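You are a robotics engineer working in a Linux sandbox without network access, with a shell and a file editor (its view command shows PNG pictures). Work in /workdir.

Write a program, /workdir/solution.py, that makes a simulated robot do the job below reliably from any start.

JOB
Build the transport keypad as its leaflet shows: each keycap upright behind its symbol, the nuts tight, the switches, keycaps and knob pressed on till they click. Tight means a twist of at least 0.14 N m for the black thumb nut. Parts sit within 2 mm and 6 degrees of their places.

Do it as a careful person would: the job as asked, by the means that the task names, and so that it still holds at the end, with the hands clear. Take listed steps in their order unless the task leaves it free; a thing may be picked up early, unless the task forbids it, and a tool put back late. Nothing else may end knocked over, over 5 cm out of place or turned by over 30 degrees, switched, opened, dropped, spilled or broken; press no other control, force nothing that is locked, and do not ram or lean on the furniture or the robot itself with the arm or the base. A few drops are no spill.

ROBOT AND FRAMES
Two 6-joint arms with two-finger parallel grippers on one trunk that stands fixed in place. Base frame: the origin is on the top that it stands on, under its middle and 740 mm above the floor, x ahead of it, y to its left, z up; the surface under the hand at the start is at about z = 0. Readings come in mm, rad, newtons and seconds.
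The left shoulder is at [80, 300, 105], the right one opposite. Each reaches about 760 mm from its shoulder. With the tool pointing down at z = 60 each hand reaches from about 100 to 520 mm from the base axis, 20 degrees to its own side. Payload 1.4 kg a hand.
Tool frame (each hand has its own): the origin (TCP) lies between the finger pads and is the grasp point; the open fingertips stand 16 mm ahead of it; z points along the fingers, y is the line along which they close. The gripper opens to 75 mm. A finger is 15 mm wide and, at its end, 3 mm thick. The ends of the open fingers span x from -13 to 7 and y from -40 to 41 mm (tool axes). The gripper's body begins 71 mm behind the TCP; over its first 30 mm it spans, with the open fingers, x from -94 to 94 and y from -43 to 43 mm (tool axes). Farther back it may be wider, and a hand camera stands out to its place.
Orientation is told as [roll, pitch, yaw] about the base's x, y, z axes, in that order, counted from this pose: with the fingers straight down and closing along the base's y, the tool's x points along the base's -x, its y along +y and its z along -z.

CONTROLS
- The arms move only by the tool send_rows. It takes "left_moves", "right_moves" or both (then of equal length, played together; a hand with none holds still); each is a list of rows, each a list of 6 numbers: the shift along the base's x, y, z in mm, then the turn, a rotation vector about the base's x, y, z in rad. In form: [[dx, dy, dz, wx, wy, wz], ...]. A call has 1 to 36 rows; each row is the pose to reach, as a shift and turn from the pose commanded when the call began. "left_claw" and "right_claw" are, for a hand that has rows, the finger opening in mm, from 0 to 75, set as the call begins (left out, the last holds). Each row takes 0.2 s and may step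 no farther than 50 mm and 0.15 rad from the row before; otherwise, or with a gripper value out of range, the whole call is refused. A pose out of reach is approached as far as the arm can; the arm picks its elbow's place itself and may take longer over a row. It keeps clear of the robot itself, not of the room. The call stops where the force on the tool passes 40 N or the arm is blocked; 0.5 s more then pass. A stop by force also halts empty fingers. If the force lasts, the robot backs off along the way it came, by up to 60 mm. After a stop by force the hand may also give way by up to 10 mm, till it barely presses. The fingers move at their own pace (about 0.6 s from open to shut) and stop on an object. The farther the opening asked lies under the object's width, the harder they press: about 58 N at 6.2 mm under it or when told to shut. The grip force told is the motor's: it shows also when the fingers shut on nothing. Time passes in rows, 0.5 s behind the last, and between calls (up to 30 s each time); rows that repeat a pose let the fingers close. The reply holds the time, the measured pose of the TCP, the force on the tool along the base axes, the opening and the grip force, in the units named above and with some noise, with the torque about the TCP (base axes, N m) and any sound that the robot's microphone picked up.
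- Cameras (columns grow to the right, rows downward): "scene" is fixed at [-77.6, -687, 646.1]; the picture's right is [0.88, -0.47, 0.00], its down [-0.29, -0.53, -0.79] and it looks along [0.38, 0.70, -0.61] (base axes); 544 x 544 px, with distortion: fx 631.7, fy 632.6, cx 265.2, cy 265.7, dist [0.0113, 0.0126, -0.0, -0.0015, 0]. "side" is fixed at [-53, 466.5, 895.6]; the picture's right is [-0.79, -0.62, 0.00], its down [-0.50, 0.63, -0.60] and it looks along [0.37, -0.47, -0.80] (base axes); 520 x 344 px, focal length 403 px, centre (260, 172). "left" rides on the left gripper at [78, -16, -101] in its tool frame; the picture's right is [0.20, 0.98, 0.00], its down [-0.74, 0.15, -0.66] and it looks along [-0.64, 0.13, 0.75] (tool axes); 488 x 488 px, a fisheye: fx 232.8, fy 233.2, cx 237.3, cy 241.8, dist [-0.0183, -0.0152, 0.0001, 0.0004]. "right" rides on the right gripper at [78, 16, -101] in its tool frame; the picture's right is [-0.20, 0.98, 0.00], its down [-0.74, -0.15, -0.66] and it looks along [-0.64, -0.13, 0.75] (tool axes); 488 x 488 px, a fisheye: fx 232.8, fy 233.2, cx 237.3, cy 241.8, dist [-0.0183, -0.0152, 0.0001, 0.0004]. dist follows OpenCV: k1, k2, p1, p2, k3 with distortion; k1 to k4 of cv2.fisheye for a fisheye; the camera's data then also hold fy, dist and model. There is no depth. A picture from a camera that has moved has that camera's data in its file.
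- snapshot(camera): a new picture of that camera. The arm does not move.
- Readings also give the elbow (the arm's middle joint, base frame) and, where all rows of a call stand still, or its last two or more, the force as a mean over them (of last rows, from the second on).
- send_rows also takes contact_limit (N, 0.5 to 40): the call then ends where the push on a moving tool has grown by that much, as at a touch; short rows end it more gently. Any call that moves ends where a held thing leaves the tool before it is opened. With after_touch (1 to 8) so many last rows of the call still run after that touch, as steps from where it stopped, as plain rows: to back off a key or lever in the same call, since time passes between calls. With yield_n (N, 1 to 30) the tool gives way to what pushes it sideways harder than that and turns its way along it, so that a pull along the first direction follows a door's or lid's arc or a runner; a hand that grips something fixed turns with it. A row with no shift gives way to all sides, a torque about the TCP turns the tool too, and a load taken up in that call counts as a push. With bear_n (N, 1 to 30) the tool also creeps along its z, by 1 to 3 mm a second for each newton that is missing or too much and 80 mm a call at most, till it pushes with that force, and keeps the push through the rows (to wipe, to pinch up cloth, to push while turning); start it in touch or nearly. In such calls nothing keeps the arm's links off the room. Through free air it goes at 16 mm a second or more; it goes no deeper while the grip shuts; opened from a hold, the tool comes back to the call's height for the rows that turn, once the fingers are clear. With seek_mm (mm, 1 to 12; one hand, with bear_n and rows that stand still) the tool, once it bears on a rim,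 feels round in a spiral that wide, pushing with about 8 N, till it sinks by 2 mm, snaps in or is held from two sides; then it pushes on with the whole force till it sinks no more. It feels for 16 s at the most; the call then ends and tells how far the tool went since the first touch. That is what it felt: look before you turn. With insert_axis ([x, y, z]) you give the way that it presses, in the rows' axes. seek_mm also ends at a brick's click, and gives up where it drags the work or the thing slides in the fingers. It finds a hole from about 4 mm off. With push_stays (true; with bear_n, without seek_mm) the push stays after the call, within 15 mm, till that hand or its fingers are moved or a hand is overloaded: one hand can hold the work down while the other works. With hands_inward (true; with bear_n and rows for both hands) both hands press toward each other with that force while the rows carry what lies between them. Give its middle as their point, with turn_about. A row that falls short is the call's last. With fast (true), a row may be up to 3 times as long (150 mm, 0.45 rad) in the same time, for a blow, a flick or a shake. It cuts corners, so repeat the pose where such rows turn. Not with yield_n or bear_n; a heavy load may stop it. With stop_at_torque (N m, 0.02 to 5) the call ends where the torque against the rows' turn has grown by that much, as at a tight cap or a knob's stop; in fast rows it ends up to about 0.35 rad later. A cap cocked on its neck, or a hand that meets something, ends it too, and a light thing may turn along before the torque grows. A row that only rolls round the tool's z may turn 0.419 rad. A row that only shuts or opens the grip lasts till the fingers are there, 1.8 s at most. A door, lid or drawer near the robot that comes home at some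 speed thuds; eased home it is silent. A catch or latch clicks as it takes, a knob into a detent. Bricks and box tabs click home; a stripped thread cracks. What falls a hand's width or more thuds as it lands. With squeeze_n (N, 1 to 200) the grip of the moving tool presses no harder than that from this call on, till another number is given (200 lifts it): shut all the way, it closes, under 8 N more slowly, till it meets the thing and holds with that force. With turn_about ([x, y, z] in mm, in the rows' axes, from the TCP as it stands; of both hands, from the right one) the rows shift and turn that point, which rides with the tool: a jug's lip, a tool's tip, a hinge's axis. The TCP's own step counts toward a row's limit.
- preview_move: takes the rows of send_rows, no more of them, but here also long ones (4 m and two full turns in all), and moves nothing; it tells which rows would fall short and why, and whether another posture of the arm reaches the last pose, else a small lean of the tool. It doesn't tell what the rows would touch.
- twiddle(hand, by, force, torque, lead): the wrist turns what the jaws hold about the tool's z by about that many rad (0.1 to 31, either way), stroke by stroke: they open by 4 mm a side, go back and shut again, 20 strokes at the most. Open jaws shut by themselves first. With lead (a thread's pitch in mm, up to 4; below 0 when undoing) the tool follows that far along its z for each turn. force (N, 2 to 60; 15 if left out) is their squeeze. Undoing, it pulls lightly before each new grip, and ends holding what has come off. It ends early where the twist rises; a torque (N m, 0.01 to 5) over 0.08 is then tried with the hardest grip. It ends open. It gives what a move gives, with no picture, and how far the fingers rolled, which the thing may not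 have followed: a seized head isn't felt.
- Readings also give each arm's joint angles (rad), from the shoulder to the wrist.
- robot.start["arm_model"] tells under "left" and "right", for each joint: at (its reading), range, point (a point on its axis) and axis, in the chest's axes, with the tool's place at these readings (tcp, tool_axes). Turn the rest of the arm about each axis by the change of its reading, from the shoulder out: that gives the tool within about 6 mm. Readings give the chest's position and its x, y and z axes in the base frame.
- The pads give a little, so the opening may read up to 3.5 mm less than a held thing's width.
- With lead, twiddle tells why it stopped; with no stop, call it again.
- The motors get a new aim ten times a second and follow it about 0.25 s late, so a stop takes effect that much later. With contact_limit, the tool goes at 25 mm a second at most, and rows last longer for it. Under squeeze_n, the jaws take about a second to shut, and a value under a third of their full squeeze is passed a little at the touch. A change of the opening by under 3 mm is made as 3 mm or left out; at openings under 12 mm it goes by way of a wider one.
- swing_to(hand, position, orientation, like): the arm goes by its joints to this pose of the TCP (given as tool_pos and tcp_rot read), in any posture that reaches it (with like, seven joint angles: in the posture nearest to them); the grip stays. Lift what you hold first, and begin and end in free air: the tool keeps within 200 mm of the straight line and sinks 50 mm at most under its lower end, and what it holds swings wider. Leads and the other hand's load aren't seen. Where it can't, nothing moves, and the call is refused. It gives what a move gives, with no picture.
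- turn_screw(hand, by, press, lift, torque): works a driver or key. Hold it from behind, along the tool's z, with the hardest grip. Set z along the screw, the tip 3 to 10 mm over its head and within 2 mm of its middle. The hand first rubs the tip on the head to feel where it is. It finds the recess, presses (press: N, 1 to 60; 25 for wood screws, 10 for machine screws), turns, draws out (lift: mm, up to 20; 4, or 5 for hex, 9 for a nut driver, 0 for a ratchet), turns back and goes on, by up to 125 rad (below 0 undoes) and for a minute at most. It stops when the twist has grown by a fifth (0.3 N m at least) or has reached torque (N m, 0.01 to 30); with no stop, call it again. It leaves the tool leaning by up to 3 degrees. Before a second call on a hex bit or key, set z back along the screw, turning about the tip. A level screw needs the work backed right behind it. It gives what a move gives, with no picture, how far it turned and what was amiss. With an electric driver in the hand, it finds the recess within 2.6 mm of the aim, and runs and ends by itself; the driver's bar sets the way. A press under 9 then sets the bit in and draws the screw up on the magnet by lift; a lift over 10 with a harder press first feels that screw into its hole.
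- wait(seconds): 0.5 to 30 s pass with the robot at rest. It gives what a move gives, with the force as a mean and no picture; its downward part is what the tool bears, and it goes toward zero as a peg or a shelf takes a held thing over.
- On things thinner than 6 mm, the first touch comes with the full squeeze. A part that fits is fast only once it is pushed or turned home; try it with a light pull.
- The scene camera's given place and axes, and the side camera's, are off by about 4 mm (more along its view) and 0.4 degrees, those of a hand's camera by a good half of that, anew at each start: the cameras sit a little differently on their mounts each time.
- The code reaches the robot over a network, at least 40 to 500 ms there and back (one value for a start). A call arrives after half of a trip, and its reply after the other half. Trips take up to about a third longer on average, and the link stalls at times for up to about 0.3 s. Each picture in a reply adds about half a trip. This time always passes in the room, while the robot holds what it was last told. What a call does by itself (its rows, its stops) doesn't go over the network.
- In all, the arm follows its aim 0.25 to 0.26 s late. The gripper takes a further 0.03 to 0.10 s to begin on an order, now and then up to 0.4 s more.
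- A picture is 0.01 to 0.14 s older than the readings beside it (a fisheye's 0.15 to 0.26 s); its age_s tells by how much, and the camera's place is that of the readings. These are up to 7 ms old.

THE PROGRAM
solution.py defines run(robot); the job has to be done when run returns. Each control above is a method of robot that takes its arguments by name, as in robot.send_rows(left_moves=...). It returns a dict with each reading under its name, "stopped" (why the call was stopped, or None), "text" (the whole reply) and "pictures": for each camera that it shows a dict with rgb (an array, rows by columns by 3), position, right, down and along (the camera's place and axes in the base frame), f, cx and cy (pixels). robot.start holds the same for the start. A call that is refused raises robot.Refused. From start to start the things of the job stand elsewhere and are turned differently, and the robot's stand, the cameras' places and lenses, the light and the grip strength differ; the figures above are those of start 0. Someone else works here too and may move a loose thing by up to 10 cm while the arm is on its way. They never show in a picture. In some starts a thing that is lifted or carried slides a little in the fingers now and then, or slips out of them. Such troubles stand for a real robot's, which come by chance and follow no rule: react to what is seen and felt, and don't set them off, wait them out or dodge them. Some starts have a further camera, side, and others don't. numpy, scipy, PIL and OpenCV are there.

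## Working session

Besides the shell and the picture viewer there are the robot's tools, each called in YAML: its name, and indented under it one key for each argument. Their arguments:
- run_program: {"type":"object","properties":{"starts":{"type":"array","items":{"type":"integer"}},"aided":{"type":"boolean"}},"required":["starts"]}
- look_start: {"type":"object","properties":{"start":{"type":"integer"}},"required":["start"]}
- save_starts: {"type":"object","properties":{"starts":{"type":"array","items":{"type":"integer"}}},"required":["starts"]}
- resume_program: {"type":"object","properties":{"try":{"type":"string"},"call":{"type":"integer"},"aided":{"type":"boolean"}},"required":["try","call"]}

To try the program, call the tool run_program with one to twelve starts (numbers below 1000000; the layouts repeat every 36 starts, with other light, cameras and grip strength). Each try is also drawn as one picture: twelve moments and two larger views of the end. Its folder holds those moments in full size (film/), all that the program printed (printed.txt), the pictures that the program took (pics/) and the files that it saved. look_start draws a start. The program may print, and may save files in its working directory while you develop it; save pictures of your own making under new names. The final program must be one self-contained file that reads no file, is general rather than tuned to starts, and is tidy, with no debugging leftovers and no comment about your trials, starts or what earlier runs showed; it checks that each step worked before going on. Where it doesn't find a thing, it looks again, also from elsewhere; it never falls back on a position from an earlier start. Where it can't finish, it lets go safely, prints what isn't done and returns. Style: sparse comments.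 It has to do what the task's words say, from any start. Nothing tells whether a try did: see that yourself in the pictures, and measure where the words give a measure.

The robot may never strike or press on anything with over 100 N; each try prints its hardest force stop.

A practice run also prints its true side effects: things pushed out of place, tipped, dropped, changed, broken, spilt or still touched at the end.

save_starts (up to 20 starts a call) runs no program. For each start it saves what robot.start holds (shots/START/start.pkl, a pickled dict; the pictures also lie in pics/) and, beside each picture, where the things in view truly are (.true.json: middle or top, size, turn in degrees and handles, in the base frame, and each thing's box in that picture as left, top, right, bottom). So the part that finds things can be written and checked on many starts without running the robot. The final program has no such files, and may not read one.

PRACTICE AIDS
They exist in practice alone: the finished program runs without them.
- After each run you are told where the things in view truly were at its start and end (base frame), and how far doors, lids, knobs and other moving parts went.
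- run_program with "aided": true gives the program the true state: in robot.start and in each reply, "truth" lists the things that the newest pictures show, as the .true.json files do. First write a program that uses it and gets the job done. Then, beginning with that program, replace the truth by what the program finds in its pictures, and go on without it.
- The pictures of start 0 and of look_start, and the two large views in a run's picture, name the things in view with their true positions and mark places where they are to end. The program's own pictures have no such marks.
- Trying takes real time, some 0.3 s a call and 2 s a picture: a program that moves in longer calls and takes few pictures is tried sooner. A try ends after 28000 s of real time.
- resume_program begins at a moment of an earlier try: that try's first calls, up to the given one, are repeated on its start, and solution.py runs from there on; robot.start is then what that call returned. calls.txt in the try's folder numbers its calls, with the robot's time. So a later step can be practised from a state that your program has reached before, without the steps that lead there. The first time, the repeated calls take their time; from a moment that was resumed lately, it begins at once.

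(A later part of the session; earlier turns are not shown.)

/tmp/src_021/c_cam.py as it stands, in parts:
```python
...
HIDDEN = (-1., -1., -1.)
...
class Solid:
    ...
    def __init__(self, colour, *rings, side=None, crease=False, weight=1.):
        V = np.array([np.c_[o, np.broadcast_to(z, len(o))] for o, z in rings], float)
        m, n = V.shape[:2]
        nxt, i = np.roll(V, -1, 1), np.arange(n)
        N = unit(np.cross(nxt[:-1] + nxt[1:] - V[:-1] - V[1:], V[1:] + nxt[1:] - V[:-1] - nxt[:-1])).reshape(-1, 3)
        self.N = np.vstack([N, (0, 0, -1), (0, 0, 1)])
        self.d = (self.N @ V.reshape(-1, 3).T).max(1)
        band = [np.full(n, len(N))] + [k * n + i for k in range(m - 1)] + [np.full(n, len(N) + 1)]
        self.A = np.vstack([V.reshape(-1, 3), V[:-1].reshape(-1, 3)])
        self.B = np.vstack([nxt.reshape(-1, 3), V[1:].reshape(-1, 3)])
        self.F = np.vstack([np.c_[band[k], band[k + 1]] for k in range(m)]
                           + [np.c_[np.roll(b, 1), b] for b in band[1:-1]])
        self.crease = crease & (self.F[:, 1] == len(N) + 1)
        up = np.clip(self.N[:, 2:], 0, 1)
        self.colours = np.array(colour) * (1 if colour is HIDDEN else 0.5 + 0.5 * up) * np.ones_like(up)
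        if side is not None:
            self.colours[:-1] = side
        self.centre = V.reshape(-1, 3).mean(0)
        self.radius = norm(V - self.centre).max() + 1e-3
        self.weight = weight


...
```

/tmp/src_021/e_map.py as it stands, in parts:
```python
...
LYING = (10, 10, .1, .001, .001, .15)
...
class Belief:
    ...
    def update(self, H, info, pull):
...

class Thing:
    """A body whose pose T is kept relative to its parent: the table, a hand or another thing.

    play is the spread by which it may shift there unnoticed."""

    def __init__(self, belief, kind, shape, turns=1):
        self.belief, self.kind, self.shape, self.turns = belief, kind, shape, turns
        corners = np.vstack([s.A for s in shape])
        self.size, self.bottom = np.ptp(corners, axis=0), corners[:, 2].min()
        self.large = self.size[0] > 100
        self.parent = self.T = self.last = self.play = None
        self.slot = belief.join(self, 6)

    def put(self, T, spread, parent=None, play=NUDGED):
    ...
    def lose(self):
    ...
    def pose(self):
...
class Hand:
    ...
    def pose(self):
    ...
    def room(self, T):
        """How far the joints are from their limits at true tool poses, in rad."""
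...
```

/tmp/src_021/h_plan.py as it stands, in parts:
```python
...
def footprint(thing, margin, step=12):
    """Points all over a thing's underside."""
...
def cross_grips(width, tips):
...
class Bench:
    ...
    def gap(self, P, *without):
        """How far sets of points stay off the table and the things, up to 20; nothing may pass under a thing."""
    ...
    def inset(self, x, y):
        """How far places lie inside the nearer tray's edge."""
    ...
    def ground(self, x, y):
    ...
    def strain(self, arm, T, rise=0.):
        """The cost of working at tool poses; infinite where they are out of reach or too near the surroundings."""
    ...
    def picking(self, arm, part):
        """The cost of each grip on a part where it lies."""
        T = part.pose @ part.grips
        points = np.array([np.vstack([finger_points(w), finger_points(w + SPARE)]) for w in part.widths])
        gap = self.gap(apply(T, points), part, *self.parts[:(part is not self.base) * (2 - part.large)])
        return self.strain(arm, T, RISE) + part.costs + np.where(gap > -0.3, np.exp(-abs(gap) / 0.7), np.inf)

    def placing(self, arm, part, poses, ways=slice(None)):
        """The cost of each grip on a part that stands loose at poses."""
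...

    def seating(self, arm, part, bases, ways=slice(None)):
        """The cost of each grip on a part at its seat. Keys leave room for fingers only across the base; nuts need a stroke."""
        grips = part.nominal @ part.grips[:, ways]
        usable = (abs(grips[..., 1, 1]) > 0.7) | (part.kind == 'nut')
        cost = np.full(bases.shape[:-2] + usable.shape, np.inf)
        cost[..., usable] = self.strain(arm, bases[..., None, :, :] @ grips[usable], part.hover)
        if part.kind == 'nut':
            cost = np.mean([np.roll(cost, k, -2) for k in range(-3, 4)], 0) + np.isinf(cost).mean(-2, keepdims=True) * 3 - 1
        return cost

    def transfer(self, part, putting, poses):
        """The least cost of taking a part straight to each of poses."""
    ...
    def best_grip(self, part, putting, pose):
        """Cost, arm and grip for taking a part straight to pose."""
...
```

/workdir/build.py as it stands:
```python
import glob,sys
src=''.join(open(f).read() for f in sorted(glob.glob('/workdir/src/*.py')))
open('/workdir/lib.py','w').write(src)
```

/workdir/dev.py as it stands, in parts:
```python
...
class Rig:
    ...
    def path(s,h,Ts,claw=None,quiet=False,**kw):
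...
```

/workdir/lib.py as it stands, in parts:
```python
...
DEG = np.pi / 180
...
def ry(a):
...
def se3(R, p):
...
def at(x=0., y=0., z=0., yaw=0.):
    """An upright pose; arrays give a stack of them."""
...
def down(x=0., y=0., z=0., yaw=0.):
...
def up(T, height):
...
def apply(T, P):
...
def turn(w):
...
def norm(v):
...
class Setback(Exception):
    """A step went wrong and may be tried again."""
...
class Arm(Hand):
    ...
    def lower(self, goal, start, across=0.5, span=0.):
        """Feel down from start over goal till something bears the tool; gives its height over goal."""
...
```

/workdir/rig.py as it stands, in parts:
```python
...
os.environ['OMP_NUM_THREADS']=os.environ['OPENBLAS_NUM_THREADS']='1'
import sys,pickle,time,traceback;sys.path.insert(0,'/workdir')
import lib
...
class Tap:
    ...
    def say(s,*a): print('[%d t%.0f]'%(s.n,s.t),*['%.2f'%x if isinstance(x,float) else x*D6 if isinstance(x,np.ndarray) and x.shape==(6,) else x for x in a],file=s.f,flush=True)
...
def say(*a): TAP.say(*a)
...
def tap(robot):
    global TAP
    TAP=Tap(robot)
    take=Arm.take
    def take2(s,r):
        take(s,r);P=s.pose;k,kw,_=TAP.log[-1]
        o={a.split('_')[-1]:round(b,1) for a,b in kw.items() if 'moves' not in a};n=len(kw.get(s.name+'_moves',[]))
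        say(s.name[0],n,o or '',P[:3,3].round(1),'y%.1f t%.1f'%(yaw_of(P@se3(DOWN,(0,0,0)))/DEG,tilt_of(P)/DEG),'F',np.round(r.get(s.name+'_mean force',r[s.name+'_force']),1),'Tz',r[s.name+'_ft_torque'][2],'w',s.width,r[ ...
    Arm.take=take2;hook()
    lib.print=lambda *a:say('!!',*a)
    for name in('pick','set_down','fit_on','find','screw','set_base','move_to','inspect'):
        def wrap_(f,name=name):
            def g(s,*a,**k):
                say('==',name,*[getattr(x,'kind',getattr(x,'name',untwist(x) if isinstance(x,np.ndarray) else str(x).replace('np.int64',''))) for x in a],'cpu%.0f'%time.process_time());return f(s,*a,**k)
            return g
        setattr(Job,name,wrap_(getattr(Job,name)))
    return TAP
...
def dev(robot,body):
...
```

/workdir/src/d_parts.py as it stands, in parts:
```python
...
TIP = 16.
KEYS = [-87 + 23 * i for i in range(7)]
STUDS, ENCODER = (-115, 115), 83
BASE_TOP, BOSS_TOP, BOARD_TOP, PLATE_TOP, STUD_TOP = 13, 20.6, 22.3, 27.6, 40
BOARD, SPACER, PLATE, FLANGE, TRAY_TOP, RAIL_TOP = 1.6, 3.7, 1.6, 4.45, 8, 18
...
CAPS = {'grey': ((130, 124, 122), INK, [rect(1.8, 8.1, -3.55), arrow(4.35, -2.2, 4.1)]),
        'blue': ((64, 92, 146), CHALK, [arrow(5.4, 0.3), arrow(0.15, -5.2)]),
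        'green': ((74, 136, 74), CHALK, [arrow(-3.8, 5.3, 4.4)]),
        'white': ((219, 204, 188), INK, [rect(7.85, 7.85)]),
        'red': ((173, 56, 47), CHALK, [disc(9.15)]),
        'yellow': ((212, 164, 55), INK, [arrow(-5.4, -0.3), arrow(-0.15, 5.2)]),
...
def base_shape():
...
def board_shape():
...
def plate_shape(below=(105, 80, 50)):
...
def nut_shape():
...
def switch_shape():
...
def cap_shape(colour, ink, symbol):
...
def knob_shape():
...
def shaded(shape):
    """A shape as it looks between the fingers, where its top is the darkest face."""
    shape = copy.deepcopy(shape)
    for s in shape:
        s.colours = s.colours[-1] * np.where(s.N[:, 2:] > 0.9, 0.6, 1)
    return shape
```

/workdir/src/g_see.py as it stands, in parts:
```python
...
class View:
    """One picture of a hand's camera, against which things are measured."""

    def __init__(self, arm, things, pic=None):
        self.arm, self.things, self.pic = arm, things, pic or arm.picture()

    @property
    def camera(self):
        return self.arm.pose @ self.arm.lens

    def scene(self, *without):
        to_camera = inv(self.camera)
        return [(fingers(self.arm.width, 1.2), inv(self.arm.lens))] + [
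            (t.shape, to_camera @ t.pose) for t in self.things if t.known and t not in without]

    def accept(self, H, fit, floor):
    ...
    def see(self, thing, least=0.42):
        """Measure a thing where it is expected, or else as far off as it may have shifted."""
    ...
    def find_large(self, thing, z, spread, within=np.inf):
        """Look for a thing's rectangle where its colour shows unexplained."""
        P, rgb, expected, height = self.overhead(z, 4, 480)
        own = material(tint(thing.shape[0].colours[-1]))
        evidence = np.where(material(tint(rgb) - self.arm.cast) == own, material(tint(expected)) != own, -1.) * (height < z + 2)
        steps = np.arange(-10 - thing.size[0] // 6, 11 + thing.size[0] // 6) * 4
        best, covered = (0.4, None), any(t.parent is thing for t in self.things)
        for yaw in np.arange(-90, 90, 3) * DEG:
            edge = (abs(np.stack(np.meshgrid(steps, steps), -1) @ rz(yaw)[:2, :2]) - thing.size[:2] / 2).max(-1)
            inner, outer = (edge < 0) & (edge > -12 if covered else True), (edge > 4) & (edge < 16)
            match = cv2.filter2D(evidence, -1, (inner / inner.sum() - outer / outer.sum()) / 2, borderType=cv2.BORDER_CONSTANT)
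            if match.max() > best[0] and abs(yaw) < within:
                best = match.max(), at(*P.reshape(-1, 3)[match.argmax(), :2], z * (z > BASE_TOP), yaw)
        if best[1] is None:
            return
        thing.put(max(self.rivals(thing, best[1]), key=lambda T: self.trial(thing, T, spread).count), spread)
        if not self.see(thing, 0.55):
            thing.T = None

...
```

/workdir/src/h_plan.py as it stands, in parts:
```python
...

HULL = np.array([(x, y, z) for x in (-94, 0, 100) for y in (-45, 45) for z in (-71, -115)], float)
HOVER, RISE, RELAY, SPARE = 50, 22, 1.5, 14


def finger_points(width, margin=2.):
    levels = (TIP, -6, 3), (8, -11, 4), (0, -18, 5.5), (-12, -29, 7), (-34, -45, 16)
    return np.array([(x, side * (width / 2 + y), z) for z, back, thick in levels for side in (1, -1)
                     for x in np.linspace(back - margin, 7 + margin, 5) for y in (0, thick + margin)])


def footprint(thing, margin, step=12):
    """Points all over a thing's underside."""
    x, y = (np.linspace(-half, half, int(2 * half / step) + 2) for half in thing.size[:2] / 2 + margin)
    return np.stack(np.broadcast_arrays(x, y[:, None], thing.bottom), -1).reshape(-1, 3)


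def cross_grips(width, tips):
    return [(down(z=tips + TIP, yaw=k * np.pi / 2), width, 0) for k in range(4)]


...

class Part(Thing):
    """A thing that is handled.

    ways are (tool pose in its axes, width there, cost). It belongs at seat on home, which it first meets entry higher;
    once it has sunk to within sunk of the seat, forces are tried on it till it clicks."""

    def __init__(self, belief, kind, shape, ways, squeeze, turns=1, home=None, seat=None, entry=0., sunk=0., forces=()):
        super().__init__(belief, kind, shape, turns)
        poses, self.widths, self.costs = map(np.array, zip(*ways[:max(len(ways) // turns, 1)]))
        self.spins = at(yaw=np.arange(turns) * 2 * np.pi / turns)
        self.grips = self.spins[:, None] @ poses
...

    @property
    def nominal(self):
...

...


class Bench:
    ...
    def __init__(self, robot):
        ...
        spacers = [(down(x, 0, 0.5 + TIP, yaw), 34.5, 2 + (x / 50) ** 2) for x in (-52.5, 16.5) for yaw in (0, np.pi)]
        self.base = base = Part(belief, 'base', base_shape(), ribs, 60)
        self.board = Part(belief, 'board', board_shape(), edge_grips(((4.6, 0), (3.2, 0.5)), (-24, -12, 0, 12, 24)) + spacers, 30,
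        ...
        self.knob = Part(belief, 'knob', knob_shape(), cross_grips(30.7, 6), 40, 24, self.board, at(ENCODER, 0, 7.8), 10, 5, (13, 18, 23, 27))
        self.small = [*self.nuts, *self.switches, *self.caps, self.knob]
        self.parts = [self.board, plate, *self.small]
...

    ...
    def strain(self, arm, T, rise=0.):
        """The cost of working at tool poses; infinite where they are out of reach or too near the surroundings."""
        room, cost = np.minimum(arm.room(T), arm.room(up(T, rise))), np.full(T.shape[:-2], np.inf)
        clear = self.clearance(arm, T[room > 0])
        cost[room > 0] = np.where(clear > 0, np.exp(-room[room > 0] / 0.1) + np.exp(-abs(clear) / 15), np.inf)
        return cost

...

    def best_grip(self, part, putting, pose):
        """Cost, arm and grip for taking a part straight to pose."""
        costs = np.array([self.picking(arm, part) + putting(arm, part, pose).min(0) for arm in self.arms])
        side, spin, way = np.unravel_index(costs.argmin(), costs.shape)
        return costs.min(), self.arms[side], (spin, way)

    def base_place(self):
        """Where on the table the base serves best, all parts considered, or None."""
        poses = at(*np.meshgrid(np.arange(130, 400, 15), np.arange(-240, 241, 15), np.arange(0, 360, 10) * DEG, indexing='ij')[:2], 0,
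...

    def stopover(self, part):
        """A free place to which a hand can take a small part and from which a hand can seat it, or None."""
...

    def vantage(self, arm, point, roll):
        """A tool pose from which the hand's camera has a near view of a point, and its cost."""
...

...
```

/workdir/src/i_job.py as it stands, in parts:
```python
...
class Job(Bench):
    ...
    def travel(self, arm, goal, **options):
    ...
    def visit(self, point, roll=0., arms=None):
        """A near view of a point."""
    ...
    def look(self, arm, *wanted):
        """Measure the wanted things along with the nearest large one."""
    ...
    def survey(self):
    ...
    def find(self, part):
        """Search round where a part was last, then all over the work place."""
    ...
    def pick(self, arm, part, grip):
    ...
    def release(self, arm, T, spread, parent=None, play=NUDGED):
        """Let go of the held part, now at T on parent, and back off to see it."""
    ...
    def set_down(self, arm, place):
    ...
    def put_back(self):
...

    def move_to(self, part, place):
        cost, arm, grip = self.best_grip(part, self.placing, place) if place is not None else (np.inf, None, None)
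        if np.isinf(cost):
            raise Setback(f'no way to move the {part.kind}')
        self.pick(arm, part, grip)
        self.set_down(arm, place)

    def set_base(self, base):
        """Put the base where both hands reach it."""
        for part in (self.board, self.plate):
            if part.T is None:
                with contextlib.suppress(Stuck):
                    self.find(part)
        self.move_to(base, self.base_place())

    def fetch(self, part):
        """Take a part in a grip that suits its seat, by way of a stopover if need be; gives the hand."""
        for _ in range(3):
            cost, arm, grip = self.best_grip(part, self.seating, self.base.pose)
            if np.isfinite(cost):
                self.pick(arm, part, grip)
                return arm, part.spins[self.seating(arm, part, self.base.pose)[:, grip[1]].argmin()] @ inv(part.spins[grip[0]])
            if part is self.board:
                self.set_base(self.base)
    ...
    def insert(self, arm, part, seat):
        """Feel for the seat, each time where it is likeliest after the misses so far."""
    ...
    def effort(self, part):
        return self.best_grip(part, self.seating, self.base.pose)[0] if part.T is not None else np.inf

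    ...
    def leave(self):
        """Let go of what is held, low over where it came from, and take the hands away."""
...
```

```bash
cd /workdir; cat > sub.py <<'E'
def sub(f,*pairs):
    s=open('/workdir/src/'+f).read()
    for a,b in zip(pairs[::2],pairs[1::2]):
        assert s.count(a)==1,(f,a,s.count(a))
        s=s.replace(a,b)
    open('/workdir/src/'+f,'w').write(s)
def between(f,a,b,new):
    s=open('/workdir/src/'+f).read()
    i=s.index(a);j=s.index(b,i) if b else len(s)
    open('/workdir/src/'+f,'w').write(s[:i]+new+s[j:])
E
python3 - <<'E'
from sub import *
sub('c_cam.py',"""        up = np.clip(self.N[:, 2:], 0, 1)
        self.colours = np.array(colour) * (1 if colour is HIDDEN else 0.5 + 0.5 * up) * np.ones_like(up)
        if side is not None:
            self.colours[:-1] = side
        self.centre = V.reshape(-1, 3).mean(0)
        self.radius = norm(V - self.centre).max() + 1e-3
        self.weight = weight
""","""        self.colour, self.weight = np.array(colour), weight
        self.colours = self.lit()
        if side is not None:
            self.colours[:-1] = side
        self.centre = V.reshape(-1, 3).mean(0)
        self.radius = norm(V - self.centre).max() + 1e-3

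    def lit(self):
        return self.colour * (0.5 + 0.5 * np.clip(self.N[:, 2:], 0, 1))

    def moved(self, T):
        s = copy.copy(self)
        s.A, s.B, s.centre, s.N = apply(T, s.A), apply(T, s.B), apply(T, s.centre), s.N @ T[:3, :3].T
        s.d, s.colours = s.d + s.N @ T[:3, 3], s.lit()
        return s
""")
sub('d_parts.py',"""    shape = copy.deepcopy(shape)
    for s in shape:
        s.colours = s.colours[-1] *""","""    shape = [copy.copy(s) for s in shape]
    for s in shape:
        s.colours = s.colour *""")
sub('g_see.py',"thing.shape[0].colours[-1]","thing.shape[0].colour")
sub('e_map.py',"""class Thing:
""","""class Form:
    \"\"\"A shape that stands upright and looks the same in so many turns.\"\"\"

    def __init__(self, shape, turns=1):
        corners = np.vstack([s.A for s in shape])
        self.shape, self.turns, self.size, self.bottom = shape, turns, np.ptp(corners, axis=0), corners[:, 2].min()


class Thing(Form):
""","""    def __init__(self, belief, kind, shape, turns=1):
        self.belief, self.kind, self.shape, self.turns = belief, kind, shape, turns
        corners = np.vstack([s.A for s in shape])
        self.size, self.bottom = np.ptp(corners, axis=0), corners[:, 2].min()
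        self.large = self.size[0] > 100
""","""    def __init__(self, belief, kind, shape):
        super().__init__(shape)
        self.belief, self.kind, self.large = belief, kind, self.size[0] > 100
""")
between('h_plan.py',"HULL =","def footprint",'''HULL = np.array([(x, y, z) for x in (-94, 0, 100) for y in (-45, 45) for z in (-71, -115)], float)
BELLY = np.array([(x, y, -71) for x in (-94, -65, 65, 94) for y in np.linspace(-43, 43, 7)])
HOVER, RISE, RELAY, SPARE, LEAN = 50, 22, 1.5, 14, 38 * DEG


def finger_points(width, margin=2.):
    levels = (TIP, -6, 3), (8, -11, 4), (0, -18, 5.5), (-12, -29, 7), (-34, -45, 16)
    return np.array([(x, side * (width / 2 + y), z) for z, back, thick in levels for side in (1, -1)
                     for x in np.linspace(back - margin, 7 + margin, 5) for y in (0, thick + margin)] + list(BELLY))


''')
between('h_plan.py',"def cross_grips","    @property\n    def nominal",'''def cross_grips(width, tips, turns=1):
    return [(down(z=tips + TIP, yaw=k * np.pi / 2), width, 0) for k in range(max(4 // turns, 1))]


def edge_grips(depths, pitches):
    return [(se3(ry(pitch * DEG), (x, 0, -depth)) @ down(z=TIP, yaw=yaw), 50, (x / 70) ** 2 + (pitch / 20) ** 2 + cost)
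            for x in range(-90, 91, 15) for yaw in (0, np.pi) for pitch in pitches for depth, cost in depths]


def resting(shape, pitch):
    """The pose in which a pitched shape stands on the ground over the origin."""
    corners = np.vstack([s.A for s in shape]) @ ry(pitch).T
    low, high = corners.min(0), corners.max(0)
    return se3(ry(pitch), (-(low[0] + high[0]) / 2, 0, -low[2]))


class Lie(Form):
    """One way in which a part rests. ways are (tool pose, width there, cost); tipped to onward, it falls nearer to upright."""

    def __init__(self, shape, ways, turns=1, onward=None):
        super().__init__(shape, turns)
        poses, self.widths, self.costs = map(np.array, zip(*ways))
        self.spins = at(yaw=np.arange(turns) * 2 * np.pi / turns)
        self.grips, self.onward = self.spins[:, None] @ poses, onward


def upright(shape, width, tips, turns):
    return Lie(shape, cross_grips(width, tips, turns), turns)


def fallen(shape, width, waist, degrees, turns=1):
    """A part pitched over by degrees; it is gripped at its waist, straight or leaning."""
    T = resting(shape, degrees * DEG)
    shape, middle = [s.moved(T) for s in shape], apply(T, (0, 0, waist))
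    ways = [(se3(ry(lean), middle) @ down(z=TIP - min((middle[2] - 1 - 6 * np.sin(lean)) / np.cos(lean), 2.5), yaw=yaw), width, 0)
            for lean in (0, LEAN) for yaw in (0, np.pi)]
    return Lie(shape, ways, turns, resting(shape, -2 * LEAN))


class Part(Thing):
    """A thing that is handled; the first of its lies is the upright one.

    It belongs at seat on home, which it first meets entry higher; once it has sunk to within sunk of the seat,
    forces are tried on it till it clicks."""

    def __init__(self, belief, kind, lies, squeeze, home=None, seat=None, entry=0., sunk=0., forces=()):
        super().__init__(belief, kind, lies[0].shape)
        self.lies, self.squeeze, self.home, self.seat, self.entry, self.sunk, self.forces = lies, squeeze, home, seat, entry, sunk, forces
        self.origin, self.done = None, False
        self.rest(lies[0])

    def rest(self, lie):
        vars(self).update(vars(lie))

''')
between('h_plan.py',"        self.base = base = Part","        self.small =",'''        board = Lie(board_shape(), edge_grips(((4.6, 0), (3.2, 0.5)), (-24, -12, 0, 12, 24)) + spacers)
        self.base = base = Part(belief, 'base', [Lie(base_shape(), ribs)], 60)
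        self.board = Part(belief, 'board', [board], 30, base, at(z=BOARD_TOP), STUD_TOP - BOSS_TOP, 2.5)
        self.plate = plate = Part(belief, 'plate', [Lie(plate_shape(), edge_grips(((4, 0),), (0,)))], 30,
                                  base, at(z=PLATE_TOP), STUD_TOP - PLATE_TOP + PLATE, 2.5)
        self.nuts = [Part(belief, 'nut', nut_lies(), 20, base, at(x, 0, PLATE_TOP), STUD_TOP - PLATE_TOP, 9) for x in STUDS]
        self.switches = [Part(belief, 'switch', switch_lies(), 40, plate, at(x, 0, -FLANGE), FLANGE, 2.3, (12, 17, 22)) for x in KEYS]
        self.caps = [Part(belief, name, cap_lies(name), 30, plate, at(x, 0, 8.2), 3, 3, (13, 18, 23, 26)) for x, name in zip(KEYS, CAPS)]
        self.knob = Part(belief, 'knob', knob_lies(), 40, self.board, at(ENCODER, 0, 7.8), 10, 5, (13, 18, 23, 27))
''')
sub('h_plan.py',"class Part(Thing):",'''def nut_lies():
    shape = nut_shape()
    return [upright(shape, 20.7, 5.5, 24), fallen(shape, 20.7, 8.3, 90), fallen(shape, 20.7, 8.3, 180, 24)]


def switch_lies():
    shape = switch_shape()
    return [upright(shape, 13.1, 7.3, 4), fallen(shape, 15.5, 6, 80), fallen(shape, 15.5, 6, 102)]


def cap_lies(name):
    shape = cap_shape(*CAPS[name])
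    return [upright(shape, 16.9, 3, {'white': 4, 'red': 4, 'purple': 2}.get(name, 1)), fallen(shape, 17.5, 4, 98), fallen(shape, 17.5, 4, 180, 4)]


def knob_lies():
    shape = knob_shape()
    return [upright(shape, 30.7, 6, 24), fallen(shape, 30.7, 8, 90), fallen(shape, 30.7, 8, 180, 24)]


class Part(Thing):''',
"""        room, cost = np.minimum(arm.room(T), arm.room(up(T, rise))), np.full(T.shape[:-2], np.inf)
""","""        room, cost = np.minimum(arm.room(T), arm.room(up(T, rise))), np.full(T.shape[:-2], np.inf)
        room[-T[..., 2, 2] < np.cos(LEAN + 0.05)] = 0
""")
between('h_plan.py',"    def best_grip","    def base_place",'''    def best_grip(self, part, putting, pose):
        """Cost, arm and grip for taking a part straight to pose, and the turn in which it gets there."""
        there = np.array([putting(arm, part, pose) for arm in self.arms])
        costs = np.array([self.picking(arm, part) for arm in self.arms]) + there.min(1, keepdims=True)
        side, spin, way = np.unravel_index(costs.argmin(), costs.shape)
        return costs.min(), self.arms[side], (spin, way), part.spins[there[side, :, way].argmin()] @ inv(part.spins[spin])

''')
between('h_plan.py',"    def stopover","    def vantage",'''    def free_poses(self, part, turns):
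        x, y = (a.ravel() for a in np.meshgrid(np.arange(120., 480, 20), np.arange(-500., 501, 20)))
        places = at(x, y, self.ground(x, y))[abs(self.inset(x, y)) > 20]
        places = places[self.gap(apply(up(places, 1), footprint(part, 24)), part) > 0.5]
        return (places[:, None] @ at(yaw=np.arange(0, 2 * np.pi / turns - 0.01, np.pi / 6))).reshape(-1, 4, 4)

    def stopover(self, part):
        """A free place to which a hand can take a small part and from which a hand can seat it, or None."""
        poses = self.free_poses(part, part.turns)
        onward = [(self.placing(arm, part, poses).min(-2) + self.seating(arm, part, self.base.pose).min(0)).min(-1) for arm in self.arms]
        cost = self.transfer(part, self.placing, poses) + np.min(onward, 0) + norm(poses[:, :2, 3] - part.pose[:2, 3]) / 1000
        return poses[cost.argmin()] if np.isfinite(cost).any() else None

    def turning_place(self, part):
        """A free place over which a hand can lean both ways, and to which it can bring a fallen part, or None."""
        poses = self.free_poses(part, 1)
        leaning = poses[:, None, None] @ np.array([np.eye(4), part.onward])[:, None] @ part.grips[0, 2:]
        cost = np.min([self.strain(arm, leaning, RISE).sum(1).min(-1) for arm in self.arms], 0)
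        poses, leaning, cost = (a[np.isfinite(cost)] for a in (poses, leaning, cost))
        cost += np.minimum(self.transfer(part, self.placing, poses @ part.onward), RELAY + self.transfer(part, self.placing, poses))
        cost += norm(poses[:, :2, 3] - part.pose[:2, 3]) / 300
        for k in np.argsort(cost)[:np.isfinite(cost).sum()]:
            if self.gap(apply(up(leaning[k], 6), finger_points(part.widths[0] + SPARE)), part).min() > 2:
                return poses[k]

''')
between('i_job.py',"    def move_to","    def set_base",'''    def move_to(self, part, place):
        cost, arm, grip, spin = self.best_grip(part, self.placing, place) if place is not None else [np.inf] * 4
        if np.isinf(cost):
            raise Setback(f'no way to move the {part.kind}')
        self.pick(arm, part, grip)
        self.set_down(arm, place @ spin)

    def tip_over(self, part):
        """Bring a fallen part one side nearer to upright: take it leaning one way and let go leaning the other."""
        place = self.turning_place(part)
        cost, arm, grip, spin = self.best_grip(part, self.placing, place @ part.onward) if place is not None else [np.inf] * 4
        if np.isinf(cost):
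            return self.move_to(part, place)
        self.pick(arm, part, grip)
        place, arm.clicked = place @ part.onward @ spin, False
        self.travel(arm, up(place, 20) @ inv(part.T))
        self.look(arm)
        arm.lower(place @ inv(part.T), 5, 2)
        self.release(arm, place, LYING)
        part.lose()
        self.find(part)

''')
sub('i_job.py',"""        for _ in range(3):
            cost, arm, grip = self.best_grip(part, self.seating, self.base.pose)
            if np.isfinite(cost):
                self.pick(arm, part, grip)
                return arm, part.spins[self.seating(arm, part, self.base.pose)[:, grip[1]].argmin()] @ inv(part.spins[grip[0]])
""","""        for _ in range(7):
            if part.onward is not None:
                self.tip_over(part)
                continue
            cost, arm, grip, spin = self.best_grip(part, self.seating, self.base.pose)
            if np.isfinite(cost):
                self.pick(arm, part, grip)
                return arm, spin
""","by way of a stopover if need be; gives the hand.","righted and by way of a stopover if need be; gives the hand and the turn.",
"""        return self.best_grip(part, self.seating, self.base.pose)[0] if part.T is not None else np.inf""",
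"""        return self.best_grip(part, self.seating, self.base.pose)[0] if part.T is not None and part.onward is None else np.inf""")
sub('rig.py'.replace('rig.py','../rig.py'),"'move_to','inspect')","'move_to','inspect','tip_over')")
E
python3 build.py
cat > dev_drop.py <<'E'
import sys; sys.path.insert(0,'/workdir')
from rig import *
import rig
def truth(job,tag):
    r=job.working.robot.snapshot(camera=job.working.name)
    return [t for t in r.get('truth',[]) if max(t['size'])<40]
def body(job):
    job.survey()
    rng=np.random.default_rng(int(job.trays[0].T[0,3]*10))
    found=[]
    parts=[job.nuts[0],job.nuts[1],job.knob,*[job.caps[i] for i in rng.permutation(7)[:5]],*job.switches[:5]]
    for part in parts:
      try:
        if part.T is None: continue
        f=part.lies[1];waist={'nut':8.3,'switch':6,'knob':8}.get(part.kind,4)
        part.rest(fallen(part.lies[0].shape,f.widths[0],waist,0,part.lies[0].turns if part.kind in('nut','knob') else 4))
        for _ in range(2):
            place=job.turning_place(part)
            cost,arm,grip,spin=job.best_grip(part,job.placing,place@part.onward)
            if np.isfinite(cost): break
            job.move_to(part,place)
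        job.pick(arm,part,grip)
        place=place@part.onward@spin;h=rng.choice([0,0,25,45])
        job.travel(arm,up(place,max(20,h))@inv(part.T));job.look(arm)
        if not h: say('lowered',arm.lower(place@inv(part.T),5,2))
        job.release(arm,place,LYING)
        p=part.pose[:3,3]*(1,1,0)+(0,0,12);part.lose()
        for roll in(0,-1.2,1.2):
            v=job.visit(p,roll,[arm]);v.see(min(job.trays,key=lambda t:norm(t.T[:3,3]-p)))
            T=truth(job,0);t=min(T,key=lambda t:norm(np.array(t['centre'])-p));v.rec['truth']=t;v.rec['kind']=part.kind;v.rec['C']=v.camera;v.rec['cast']=arm.cast
            if not roll: p=np.array(t['centre'],float);say('DROPPED',part.kind,h,t['name'],t['centre'],t['size'],t.get('yaw'),t.get('tilt'))
        part.rest(part.lies[0]);part.put(at(*p[:2],job.ground(*p[:2])),LYING)
      except Setback as e:
        say('!!',e)
        with contextlib.suppress(Setback): job.put_back()
    job.leave()
def run(robot): dev(robot,body)
E
cp dev_drop.py solution.py; sed -n 1,40p fake.py | head -60
```

```text
# dry run of the job layer against a perfect fake arm and blind eyes, to catch exceptions
import os;os.makedirs('/tmp/fake',exist_ok=True)
import rig,sys,pickle
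from rig import *
from show import run_dir
st=sys.argv[1];start=pickle.load(open(run_dir(f'16:{st}')+'/calls.pkl','rb'))[0][2];os.makedirs('/tmp/fake/'+st,exist_ok=True);os.chdir('/tmp/fake/'+st)
class R:
    Refused=KeyError
    def __init__(s): s.start=start;s.t=0;s.n=0
    def send_rows(s,**kw):
        h='left' if 'left_moves' in kw else 'right';arm=job.arms[h=='right'];rows=np.array(kw[h+'_moves'])
        d=np.diff(np.vstack([np.zeros(6),rows]),axis=0);k=3 if kw.get('fast') else 1
        assert norm(d[:,:3]).max()<=50*k and len(rows)<=36
        r=rows[-1];T=se3(turn(r[3:])@arm.aim[:3,:3],arm.aim[:3,3]+r[:3]);heard=None
        P=arm.chain(inverse(h,T))[-1]
        if arm.held:
            p=arm.held;Z=P@p.T;floor=p.origin[2,3] if norm(Z[:2,3]-p.origin[:2,3])<9 else 0 if p is job.base else job.ground(*Z[:2,3])
            if p.home and p.home.known and norm((p.home.pose@p.seat-Z)[:2,3])<5:
                floor=(p.home.pose@p.seat)[2,3]+3*(p.kind=='nut')
                if Z[2,3]<floor-10 and p.forces: heard='snap'
            if Z[2,3]<floor: T=up(T,floor-Z[2,3])
        w=arm.width
        if h+'_claw' in kw: w=kw[h+'_claw'] or arm.width-SPARE
        s.t+=.2*len(rows)+.7;s.n+=1
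        return {'stopped':None,'text':'','time':s.t,h+'_tool_pos':T[:3,3],h+'_tcp_rot':Rotation.from_matrix(T[:3,:3]@DOWN).as_euler('xyz'),h+'_width':w,h+'_force':[0,0,0],h+'_ft_torque':[0,0,.3],h+'_grip_force':0,'heard':heard}
r=R();tap(r);job=load(f'/tmp/rp/{st}/job.pkl');rig.TAP.limit=1e9
pic=Picture(start['pictures']['left']);Arm.picture=lambda s:pic
View.__init__=lambda s,arm,things,pic=None:s.__dict__.update(arm=arm,things=things)
def see(s,t,least=0):
    if t.kind=='nut' and t.parent is job.base: t.T=up(t.T,-1.2*(t.T[2,3]>PLATE_TOP))
    return True
View.see=see;View.confirm=lambda s,p:True;View.covers=lambda s,p:True;View.unlike=lambda *a:0
job.survey=lambda:None
job.build();job.leave();print(st,r.t,r.n,time.process_time())
```

```bash
cd /workdir; python3 - <<'E'
from sub import *
sub('h_plan.py',"""    def seating(self""",'''    def tipping(self, arm, part, poses, ways=slice(None)):
        """The cost of each grip on a fallen part that is tipped over at poses."""
        return self.strain(arm, poses[..., None, None, :, :] @ part.onward @ part.grips[:1, ways], RISE)

    def seating(self''',
"self.transfer(part, self.placing, poses @ part.onward), RELAY","self.transfer(part, self.tipping, poses), RELAY",
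"""        gap = self.gap(apply(T, points), part, *self.parts[:(part is not self.base) * (2 - part.large)])
""","""        earlier = [p for p in self.parts[:(part is not self.base) * (2 - part.large)] if not p.done]
        gap = self.gap(apply(T, points), part, *earlier)
""")
sub('i_job.py',"self.best_grip(part, self.placing, place @ part.onward)","self.best_grip(part, self.tipping, place)")
E
sed -i 's/job.best_grip(part,job.placing,place@part.onward)/job.best_grip(part,job.tipping,place)/' dev_drop.py; python3 build.py; cp dev_drop.py solution.py; cat rp.py | head -30; ls /tmp/rp 2>/dev/null | head -3
```

```text
# rp.py RUN START... : replay the survey's pictures through the present code; logs in /tmp/rp/START/out.txt
import rig
from rig import *
from show import load_views,run_dir
from ev import compare
class FR: Refused=Exception
first=True
def replay(run,st):
    global first
    V=[v for v in load_views(f'{run}:{st}')];r=FR();r.start=pickle.load(open(run_dir(f'{run}:{st}')+'/calls.pkl','rb'))[0][2]
    os.makedirs(f'/tmp/rp/{st}',exist_ok=True);os.chdir(f'/tmp/rp/{st}');rig.VIEWS.clear()
    if first: tap(r);first=False
    else: rig.TAP=Tap(r)
    job=Job(r);V=[v for k,v in enumerate(V) if k not in(0,4)][:18];t0=time.process_time()
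    def picture(arm):
        v=V.pop(0);assert v['name']==arm.name;arm.follow(v['read']);arm.play=v['play'];arm.width=v['width'];rig.TAP.n=v['n'];return v['pic']
    def visit(point,roll=0,arms=None):
        if not V: raise StopIteration
        return View(job.arms[V[0]['name']=='right'],job.things)
    Arm.picture=picture;Arm.move=lambda *a,**k:None;job.visit=visit
    try: job.survey()
    except StopIteration: pass
    print(st,st%36,compare(st,[(t.kind,t.T) for t in job.things[2:]]),'%.0fs'%(time.process_time()-t0),flush=True)
    del job.visit;save('job',job);finish(job);return job
if __name__=='__main__':
    for st in sys.argv[2:]: replay(int(sys.argv[1]),int(st))
221
223
226
```

run_program:
  starts: [289,297]
  aided: true

```text
start 289: the program ran to its end; ended at 347 s after 175 calls; force stops 0; side effects: none; picture: runs/022_start289/film.png
truly, at the start (base frame, mm): keypad base middle [208.0, 39.0, 20.0], turned -148.0 degrees; circuit board middle [380.0, 420.0, 26.0], turned 92.0 degrees; switch plate middle [324.0, 336.0, 19.0], turned -92.0 degrees; black thumb nut middle [373.0, -170.0, 15.0], turned 179.0 degrees; black thumb nut middle [372.0, -230.0, 15.0], turned 179.0 degrees; key switch middle [244.0, 406.0, 16.0], turned 122.0 degrees; key switch middle [256.0, 356.0, 16.0], turned 40.0 degrees; key switch middle [235.0, 311.0, 16.0], turned -92.0 degrees; key switch middle [233.0, 255.0, 16.0], turned -92.0 degrees; key switch middle [178.0, 397.0, 16.0], turned -92.0 degrees; key switch middle [176.0, 341.0, 16.0], turned -92.0 degrees; key switch middle [174.0, 285.0, 16.0], turned -92.0 degrees; grey keycap middle [208.0, -202.0, 13.0], turned -91.0 degrees; blue keycap middle [277.0, -231.0, 13.0],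 turned -91.0 degrees; green keycap middle [203.0, -296.0, 13.0], turned -26.0 degrees; white keycap middle [290.0, -327.0, 13.0], turned -105.0 degrees
truly, at the end (base frame, mm): keypad base middle [208.0, 39.0, 20.0], turned -148.0 degrees; circuit board middle [380.0, 420.0, 26.0], turned 92.0 degrees; switch plate middle [324.0, 336.0, 19.0], turned -92.0 degrees; black thumb nut middle [339.0, -188.0, 19.0], turned -151.0 degrees; black thumb nut middle [341.0, -243.0, 19.0], turned 177.0 degrees; key switch middle [235.0, 311.0, 16.0], turned -92.0 degrees; key switch middle [233.0, 255.0, 16.0], turned -92.0 degrees; key switch middle [178.0, 397.0, 16.0], turned -92.0 degrees; key switch middle [174.0, 285.0, 16.0], turned -92.0 degrees; grey keycap middle [208.0, -202.0, 13.0], turned -91.0 degrees; blue keycap middle [276.0, -231.0, 13.0], turned -90.0 degrees; green keycap middle [203.0, -296.0, 13.0], turned -26.0 degrees; white keycap middle [290.0, -327.0, 13.0], turned -105.0 degrees; red keycap middle [281.0, -176.0, 13.0], turned -89.0 degrees; yellow keycap middle [207.0, -258.0, 13.0], turned -91.0 degrees; purple keycap middle [237.0, -342.0, 13.0], turned 59.0 degrees
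                   ~~~~~~~^^^^^^^^^^^^^^^^^
  File "/workdir/lib.py", line 1211, in tipping
    return self.strain(arm, poses[..., None, None, :, :] @ part.onward @ part.grips[:1, ways], RISE)
                            ~~~~~^^^^^^^^^^^^^^^^^^^^^^^
TypeError: 'NoneType' object is not subscriptable

start 297: the program ran to its end; ended at 394 s after 216 calls; force stops 0; side effects: none; picture: runs/022_start297/film.png
truly, at the start (base frame, mm): keypad base middle [356.0, 99.0, 20.0], turned -19.0 degrees; circuit board middle [422.0, 421.0, 29.0], turned -85.0 degrees; switch plate middle [373.0, 377.0, 19.0], turned -92.0 degrees; black thumb nut middle [397.0, -132.0, 15.0], turned 169.0 degrees; black thumb nut middle [413.0, -193.0, 15.0], turned 179.0 degrees; key switch middle [288.0, 464.0, 16.0], turned -92.0 degrees; key switch middle [286.0, 408.0, 16.0], turned -92.0 degrees; key switch middle [285.0, 352.0, 16.0], turned -92.0 degrees; key switch middle [283.0, 296.0, 16.0], turned -92.0 degrees; key switch middle [227.0, 437.0, 16.0], turned -92.0 degrees; key switch middle [209.0, 384.0, 16.0], turned 22.0 degrees; key switch middle [224.0, 326.0, 16.0], turned -92.0 degrees; grey keycap middle [241.0, -161.0, 13.0], turned 25.0 degrees; blue keycap middle [317.0, -193.0, 13.0], turned -91.0 degrees; green keycap middle [246.0, -275.0, 13.0], turned -91.0 degrees; white keycap middle [315.0, -305.0, 13.0], turned -91.0 degrees
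truly, at the end (base frame, mm): keypad base middle [356.0, 99.0, 20.0], turned -19.0 degrees; circuit board middle [422.0, 420.0, 29.0], turned -84.0 degrees; switch plate middle [373.0, 375.0, 19.0], turned -91.0 degrees; black thumb nut middle [316.0, -180.0, 19.0], turned 49.0 degrees; black thumb nut middle [411.0, -203.0, 15.0], turned 179.0 degrees; key switch middle [285.0, 457.0, 16.0], turned -30.0 degrees; key switch middle [145.0, 462.0, 8.0], turned 0.0 degrees; key switch middle [289.0, 358.0, 16.0], turned -58.0 degrees; key switch middle [282.0, 279.0, 16.0], turned 64.0 degrees; key switch middle [225.0, 433.0, 16.0], turned -95.0 degrees; key switch middle [211.0, 357.0, 16.0], turned 26.0 degrees; key switch middle [225.0, 321.0, 16.0], turned -91.0 degrees; grey keycap middle [239.0, -171.0, 13.0], turned 25.0 degrees; blue keycap middle [303.0, -221.0, 13.0], turned -80.0 degrees; green keycap middle [244.0, -285.0, 13.0], turned -91.0 degrees; white keycap middle [314.0, -315.0, 13.0], turned -91.0 degrees
```

```bash
cd /workdir; for s in 289 297; do grep -h 'DROPPED\|!!\|# grip\|lowered\|== ' runs/022_start$s/out.txt | cut -c1-150; echo; done
```

```text
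[39 t91] == pick right nut ((9), (2)) cpu27
[46 t107] # grip nut 0.00 [-1.13  0.5   0.84  0.09  0.2  -0.39]
[55 t120] lowered 0.08
[61 t129] DROPPED nut 0 black thumb nut [354.0, -180.0, 19.0] [22.0, 22.0, 13.0] 31.00 90
[67 t139] == pick right nut ((8), (2)) cpu28
[80 t154] # grip nut 0.20 [ 1.53  2.4  -0.91 -0.56  0.66 -0.48]
[89 t166] lowered -0.90
[95 t174] DROPPED nut 0 black thumb nut [357.0, -242.0, 19.0] [22.0, 22.0, 13.0] 180.00 90
[101 t183] == pick right knob ((7), (2)) cpu29
[107 t192] # grip knob 0.10 [-0.03  0.05  0.6   0.37  0.44 -0.09]
[115 t206] lowered 0.01
[121 t214] DROPPED knob 0 white keycap [290.0, -327.0, 13.0] [18.0, 18.0, 10.0] -105.00 0
[127 t223] == pick right green ((3), (2)) cpu30
[128 t230] !! the way was blocked
[128 t230] == move_to purple [ 240. -340.    8.   -0.   -0. -120.] cpu31
[128 t230] == pick right purple ((0), (1)) cpu31
[139 t244] # grip purple -0.50 [-1.85  0.94 -1.03 -0.34 -0.2  -0.13]
[139 t244] == set_down right [ 240. -340.    8.   -0.   -0. -120.] cpu31
[151 t259] == move_to purple [ 240. -340.    8.   -0.   -0. -120.] cpu32
[151 t259] == pick right purple ((0), (1)) cpu32
[157 t266] # grip purple -0.50 [ 1.52 -0.24  0.48  0.1   0.35 -0.27]
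[157 t266] == set_down right [ 240. -340.    8.   -0.   -0. -120.] cpu32
[171 t280] == pick left purple ((0), (0)) cpu32
[173 t316] !! the way was blocked
[173 t316] == pick right yellow ((2), (2)) cpu60
[174 t332] !! the way was blocked
[174 t332] == pick right grey ((0), (2)) cpu75
[175 t347] !! the way was blocked

[39 t89] == pick right nut ((8), (2)) cpu28
[52 t107] !! something is in the way of the fingers
[52 t107] == pick right nut ((9), (2)) cpu29
[65 t122] # grip nut 0.10 [ 1.25  4.1   4.44 -1.25  0.27  0.11]
[73 t138] DROPPED nut 45 black thumb nut [411.0, -203.0, 15.0] [22.0, 22.0, 13.0] 179.00 0
[79 t148] == pick right knob ((17), (2)) cpu30
[82 t158] !! the knob lies otherwise than thought
[82 t158] == pick right white ((1), (2)) cpu31
[85 t167] !! the white lies otherwise than thought
[85 t167] == pick right blue ((0), (2)) cpu32
[88 t178] !! the blue is not where it was
[88 t178] == pick right yellow ((0), (2)) cpu33
[90 t181] !! the yellow lies otherwise than thought
[90 t181] == pick right red ((1), (2)) cpu33
[93 t193] !! the red is not where it was
[93 t193] == pick right green ((0), (2)) cpu34
[96 t204] !! the green lies otherwise than thought
[96 t204] == pick left switch ((3), (2)) cpu35
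[103 t219] # grip switch -0.80 [0.5  0.34 0.22 0.24 0.29 0.15]
[111 t229] lowered -0.60
[117 t237] DROPPED switch 0 key switch [286.0, 461.0, 16.0] [16.0, 16.0, 15.0] -30.00 72
[123 t246] == pick left switch ((3), (2)) cpu36
[130 t260] # grip switch -0.80 [ 0.29  0.17  0.16  0.18  0.44 -0.03]
[138 t272] lowered -1.27
[144 t280] DROPPED switch 0 key switch [145.0, 462.0, 8.0] [16.0, 16.0, 15.0] 0.00 72
[150 t289] == pick left switch ((3), (2)) cpu38
[157 t304] # grip switch -1.00 [ 0.02  0.04 -0.1  -0.08  0.24  0.24]
[165 t316] lowered -1.37
[171 t324] DROPPED switch 0 key switch [281.0, 282.0, 16.0] [16.0, 16.0, 15.0] 63.00 72
[177 t333] == pick left switch ((3), (2)) cpu39
[183 t345] # grip switch -1.00 [ 0.17  0.1  -0.17 -0.16  0.34  0.4 ]
[191 t356] lowered -1.03
[197 t364] DROPPED switch 0 key switch [288.0, 361.0, 16.0] [16.0, 16.0, 15.0] -59.00 72
[203 t373] == pick left switch ((3), (2)) cpu40
[215 t390] !! something is in the way of the fingers
```

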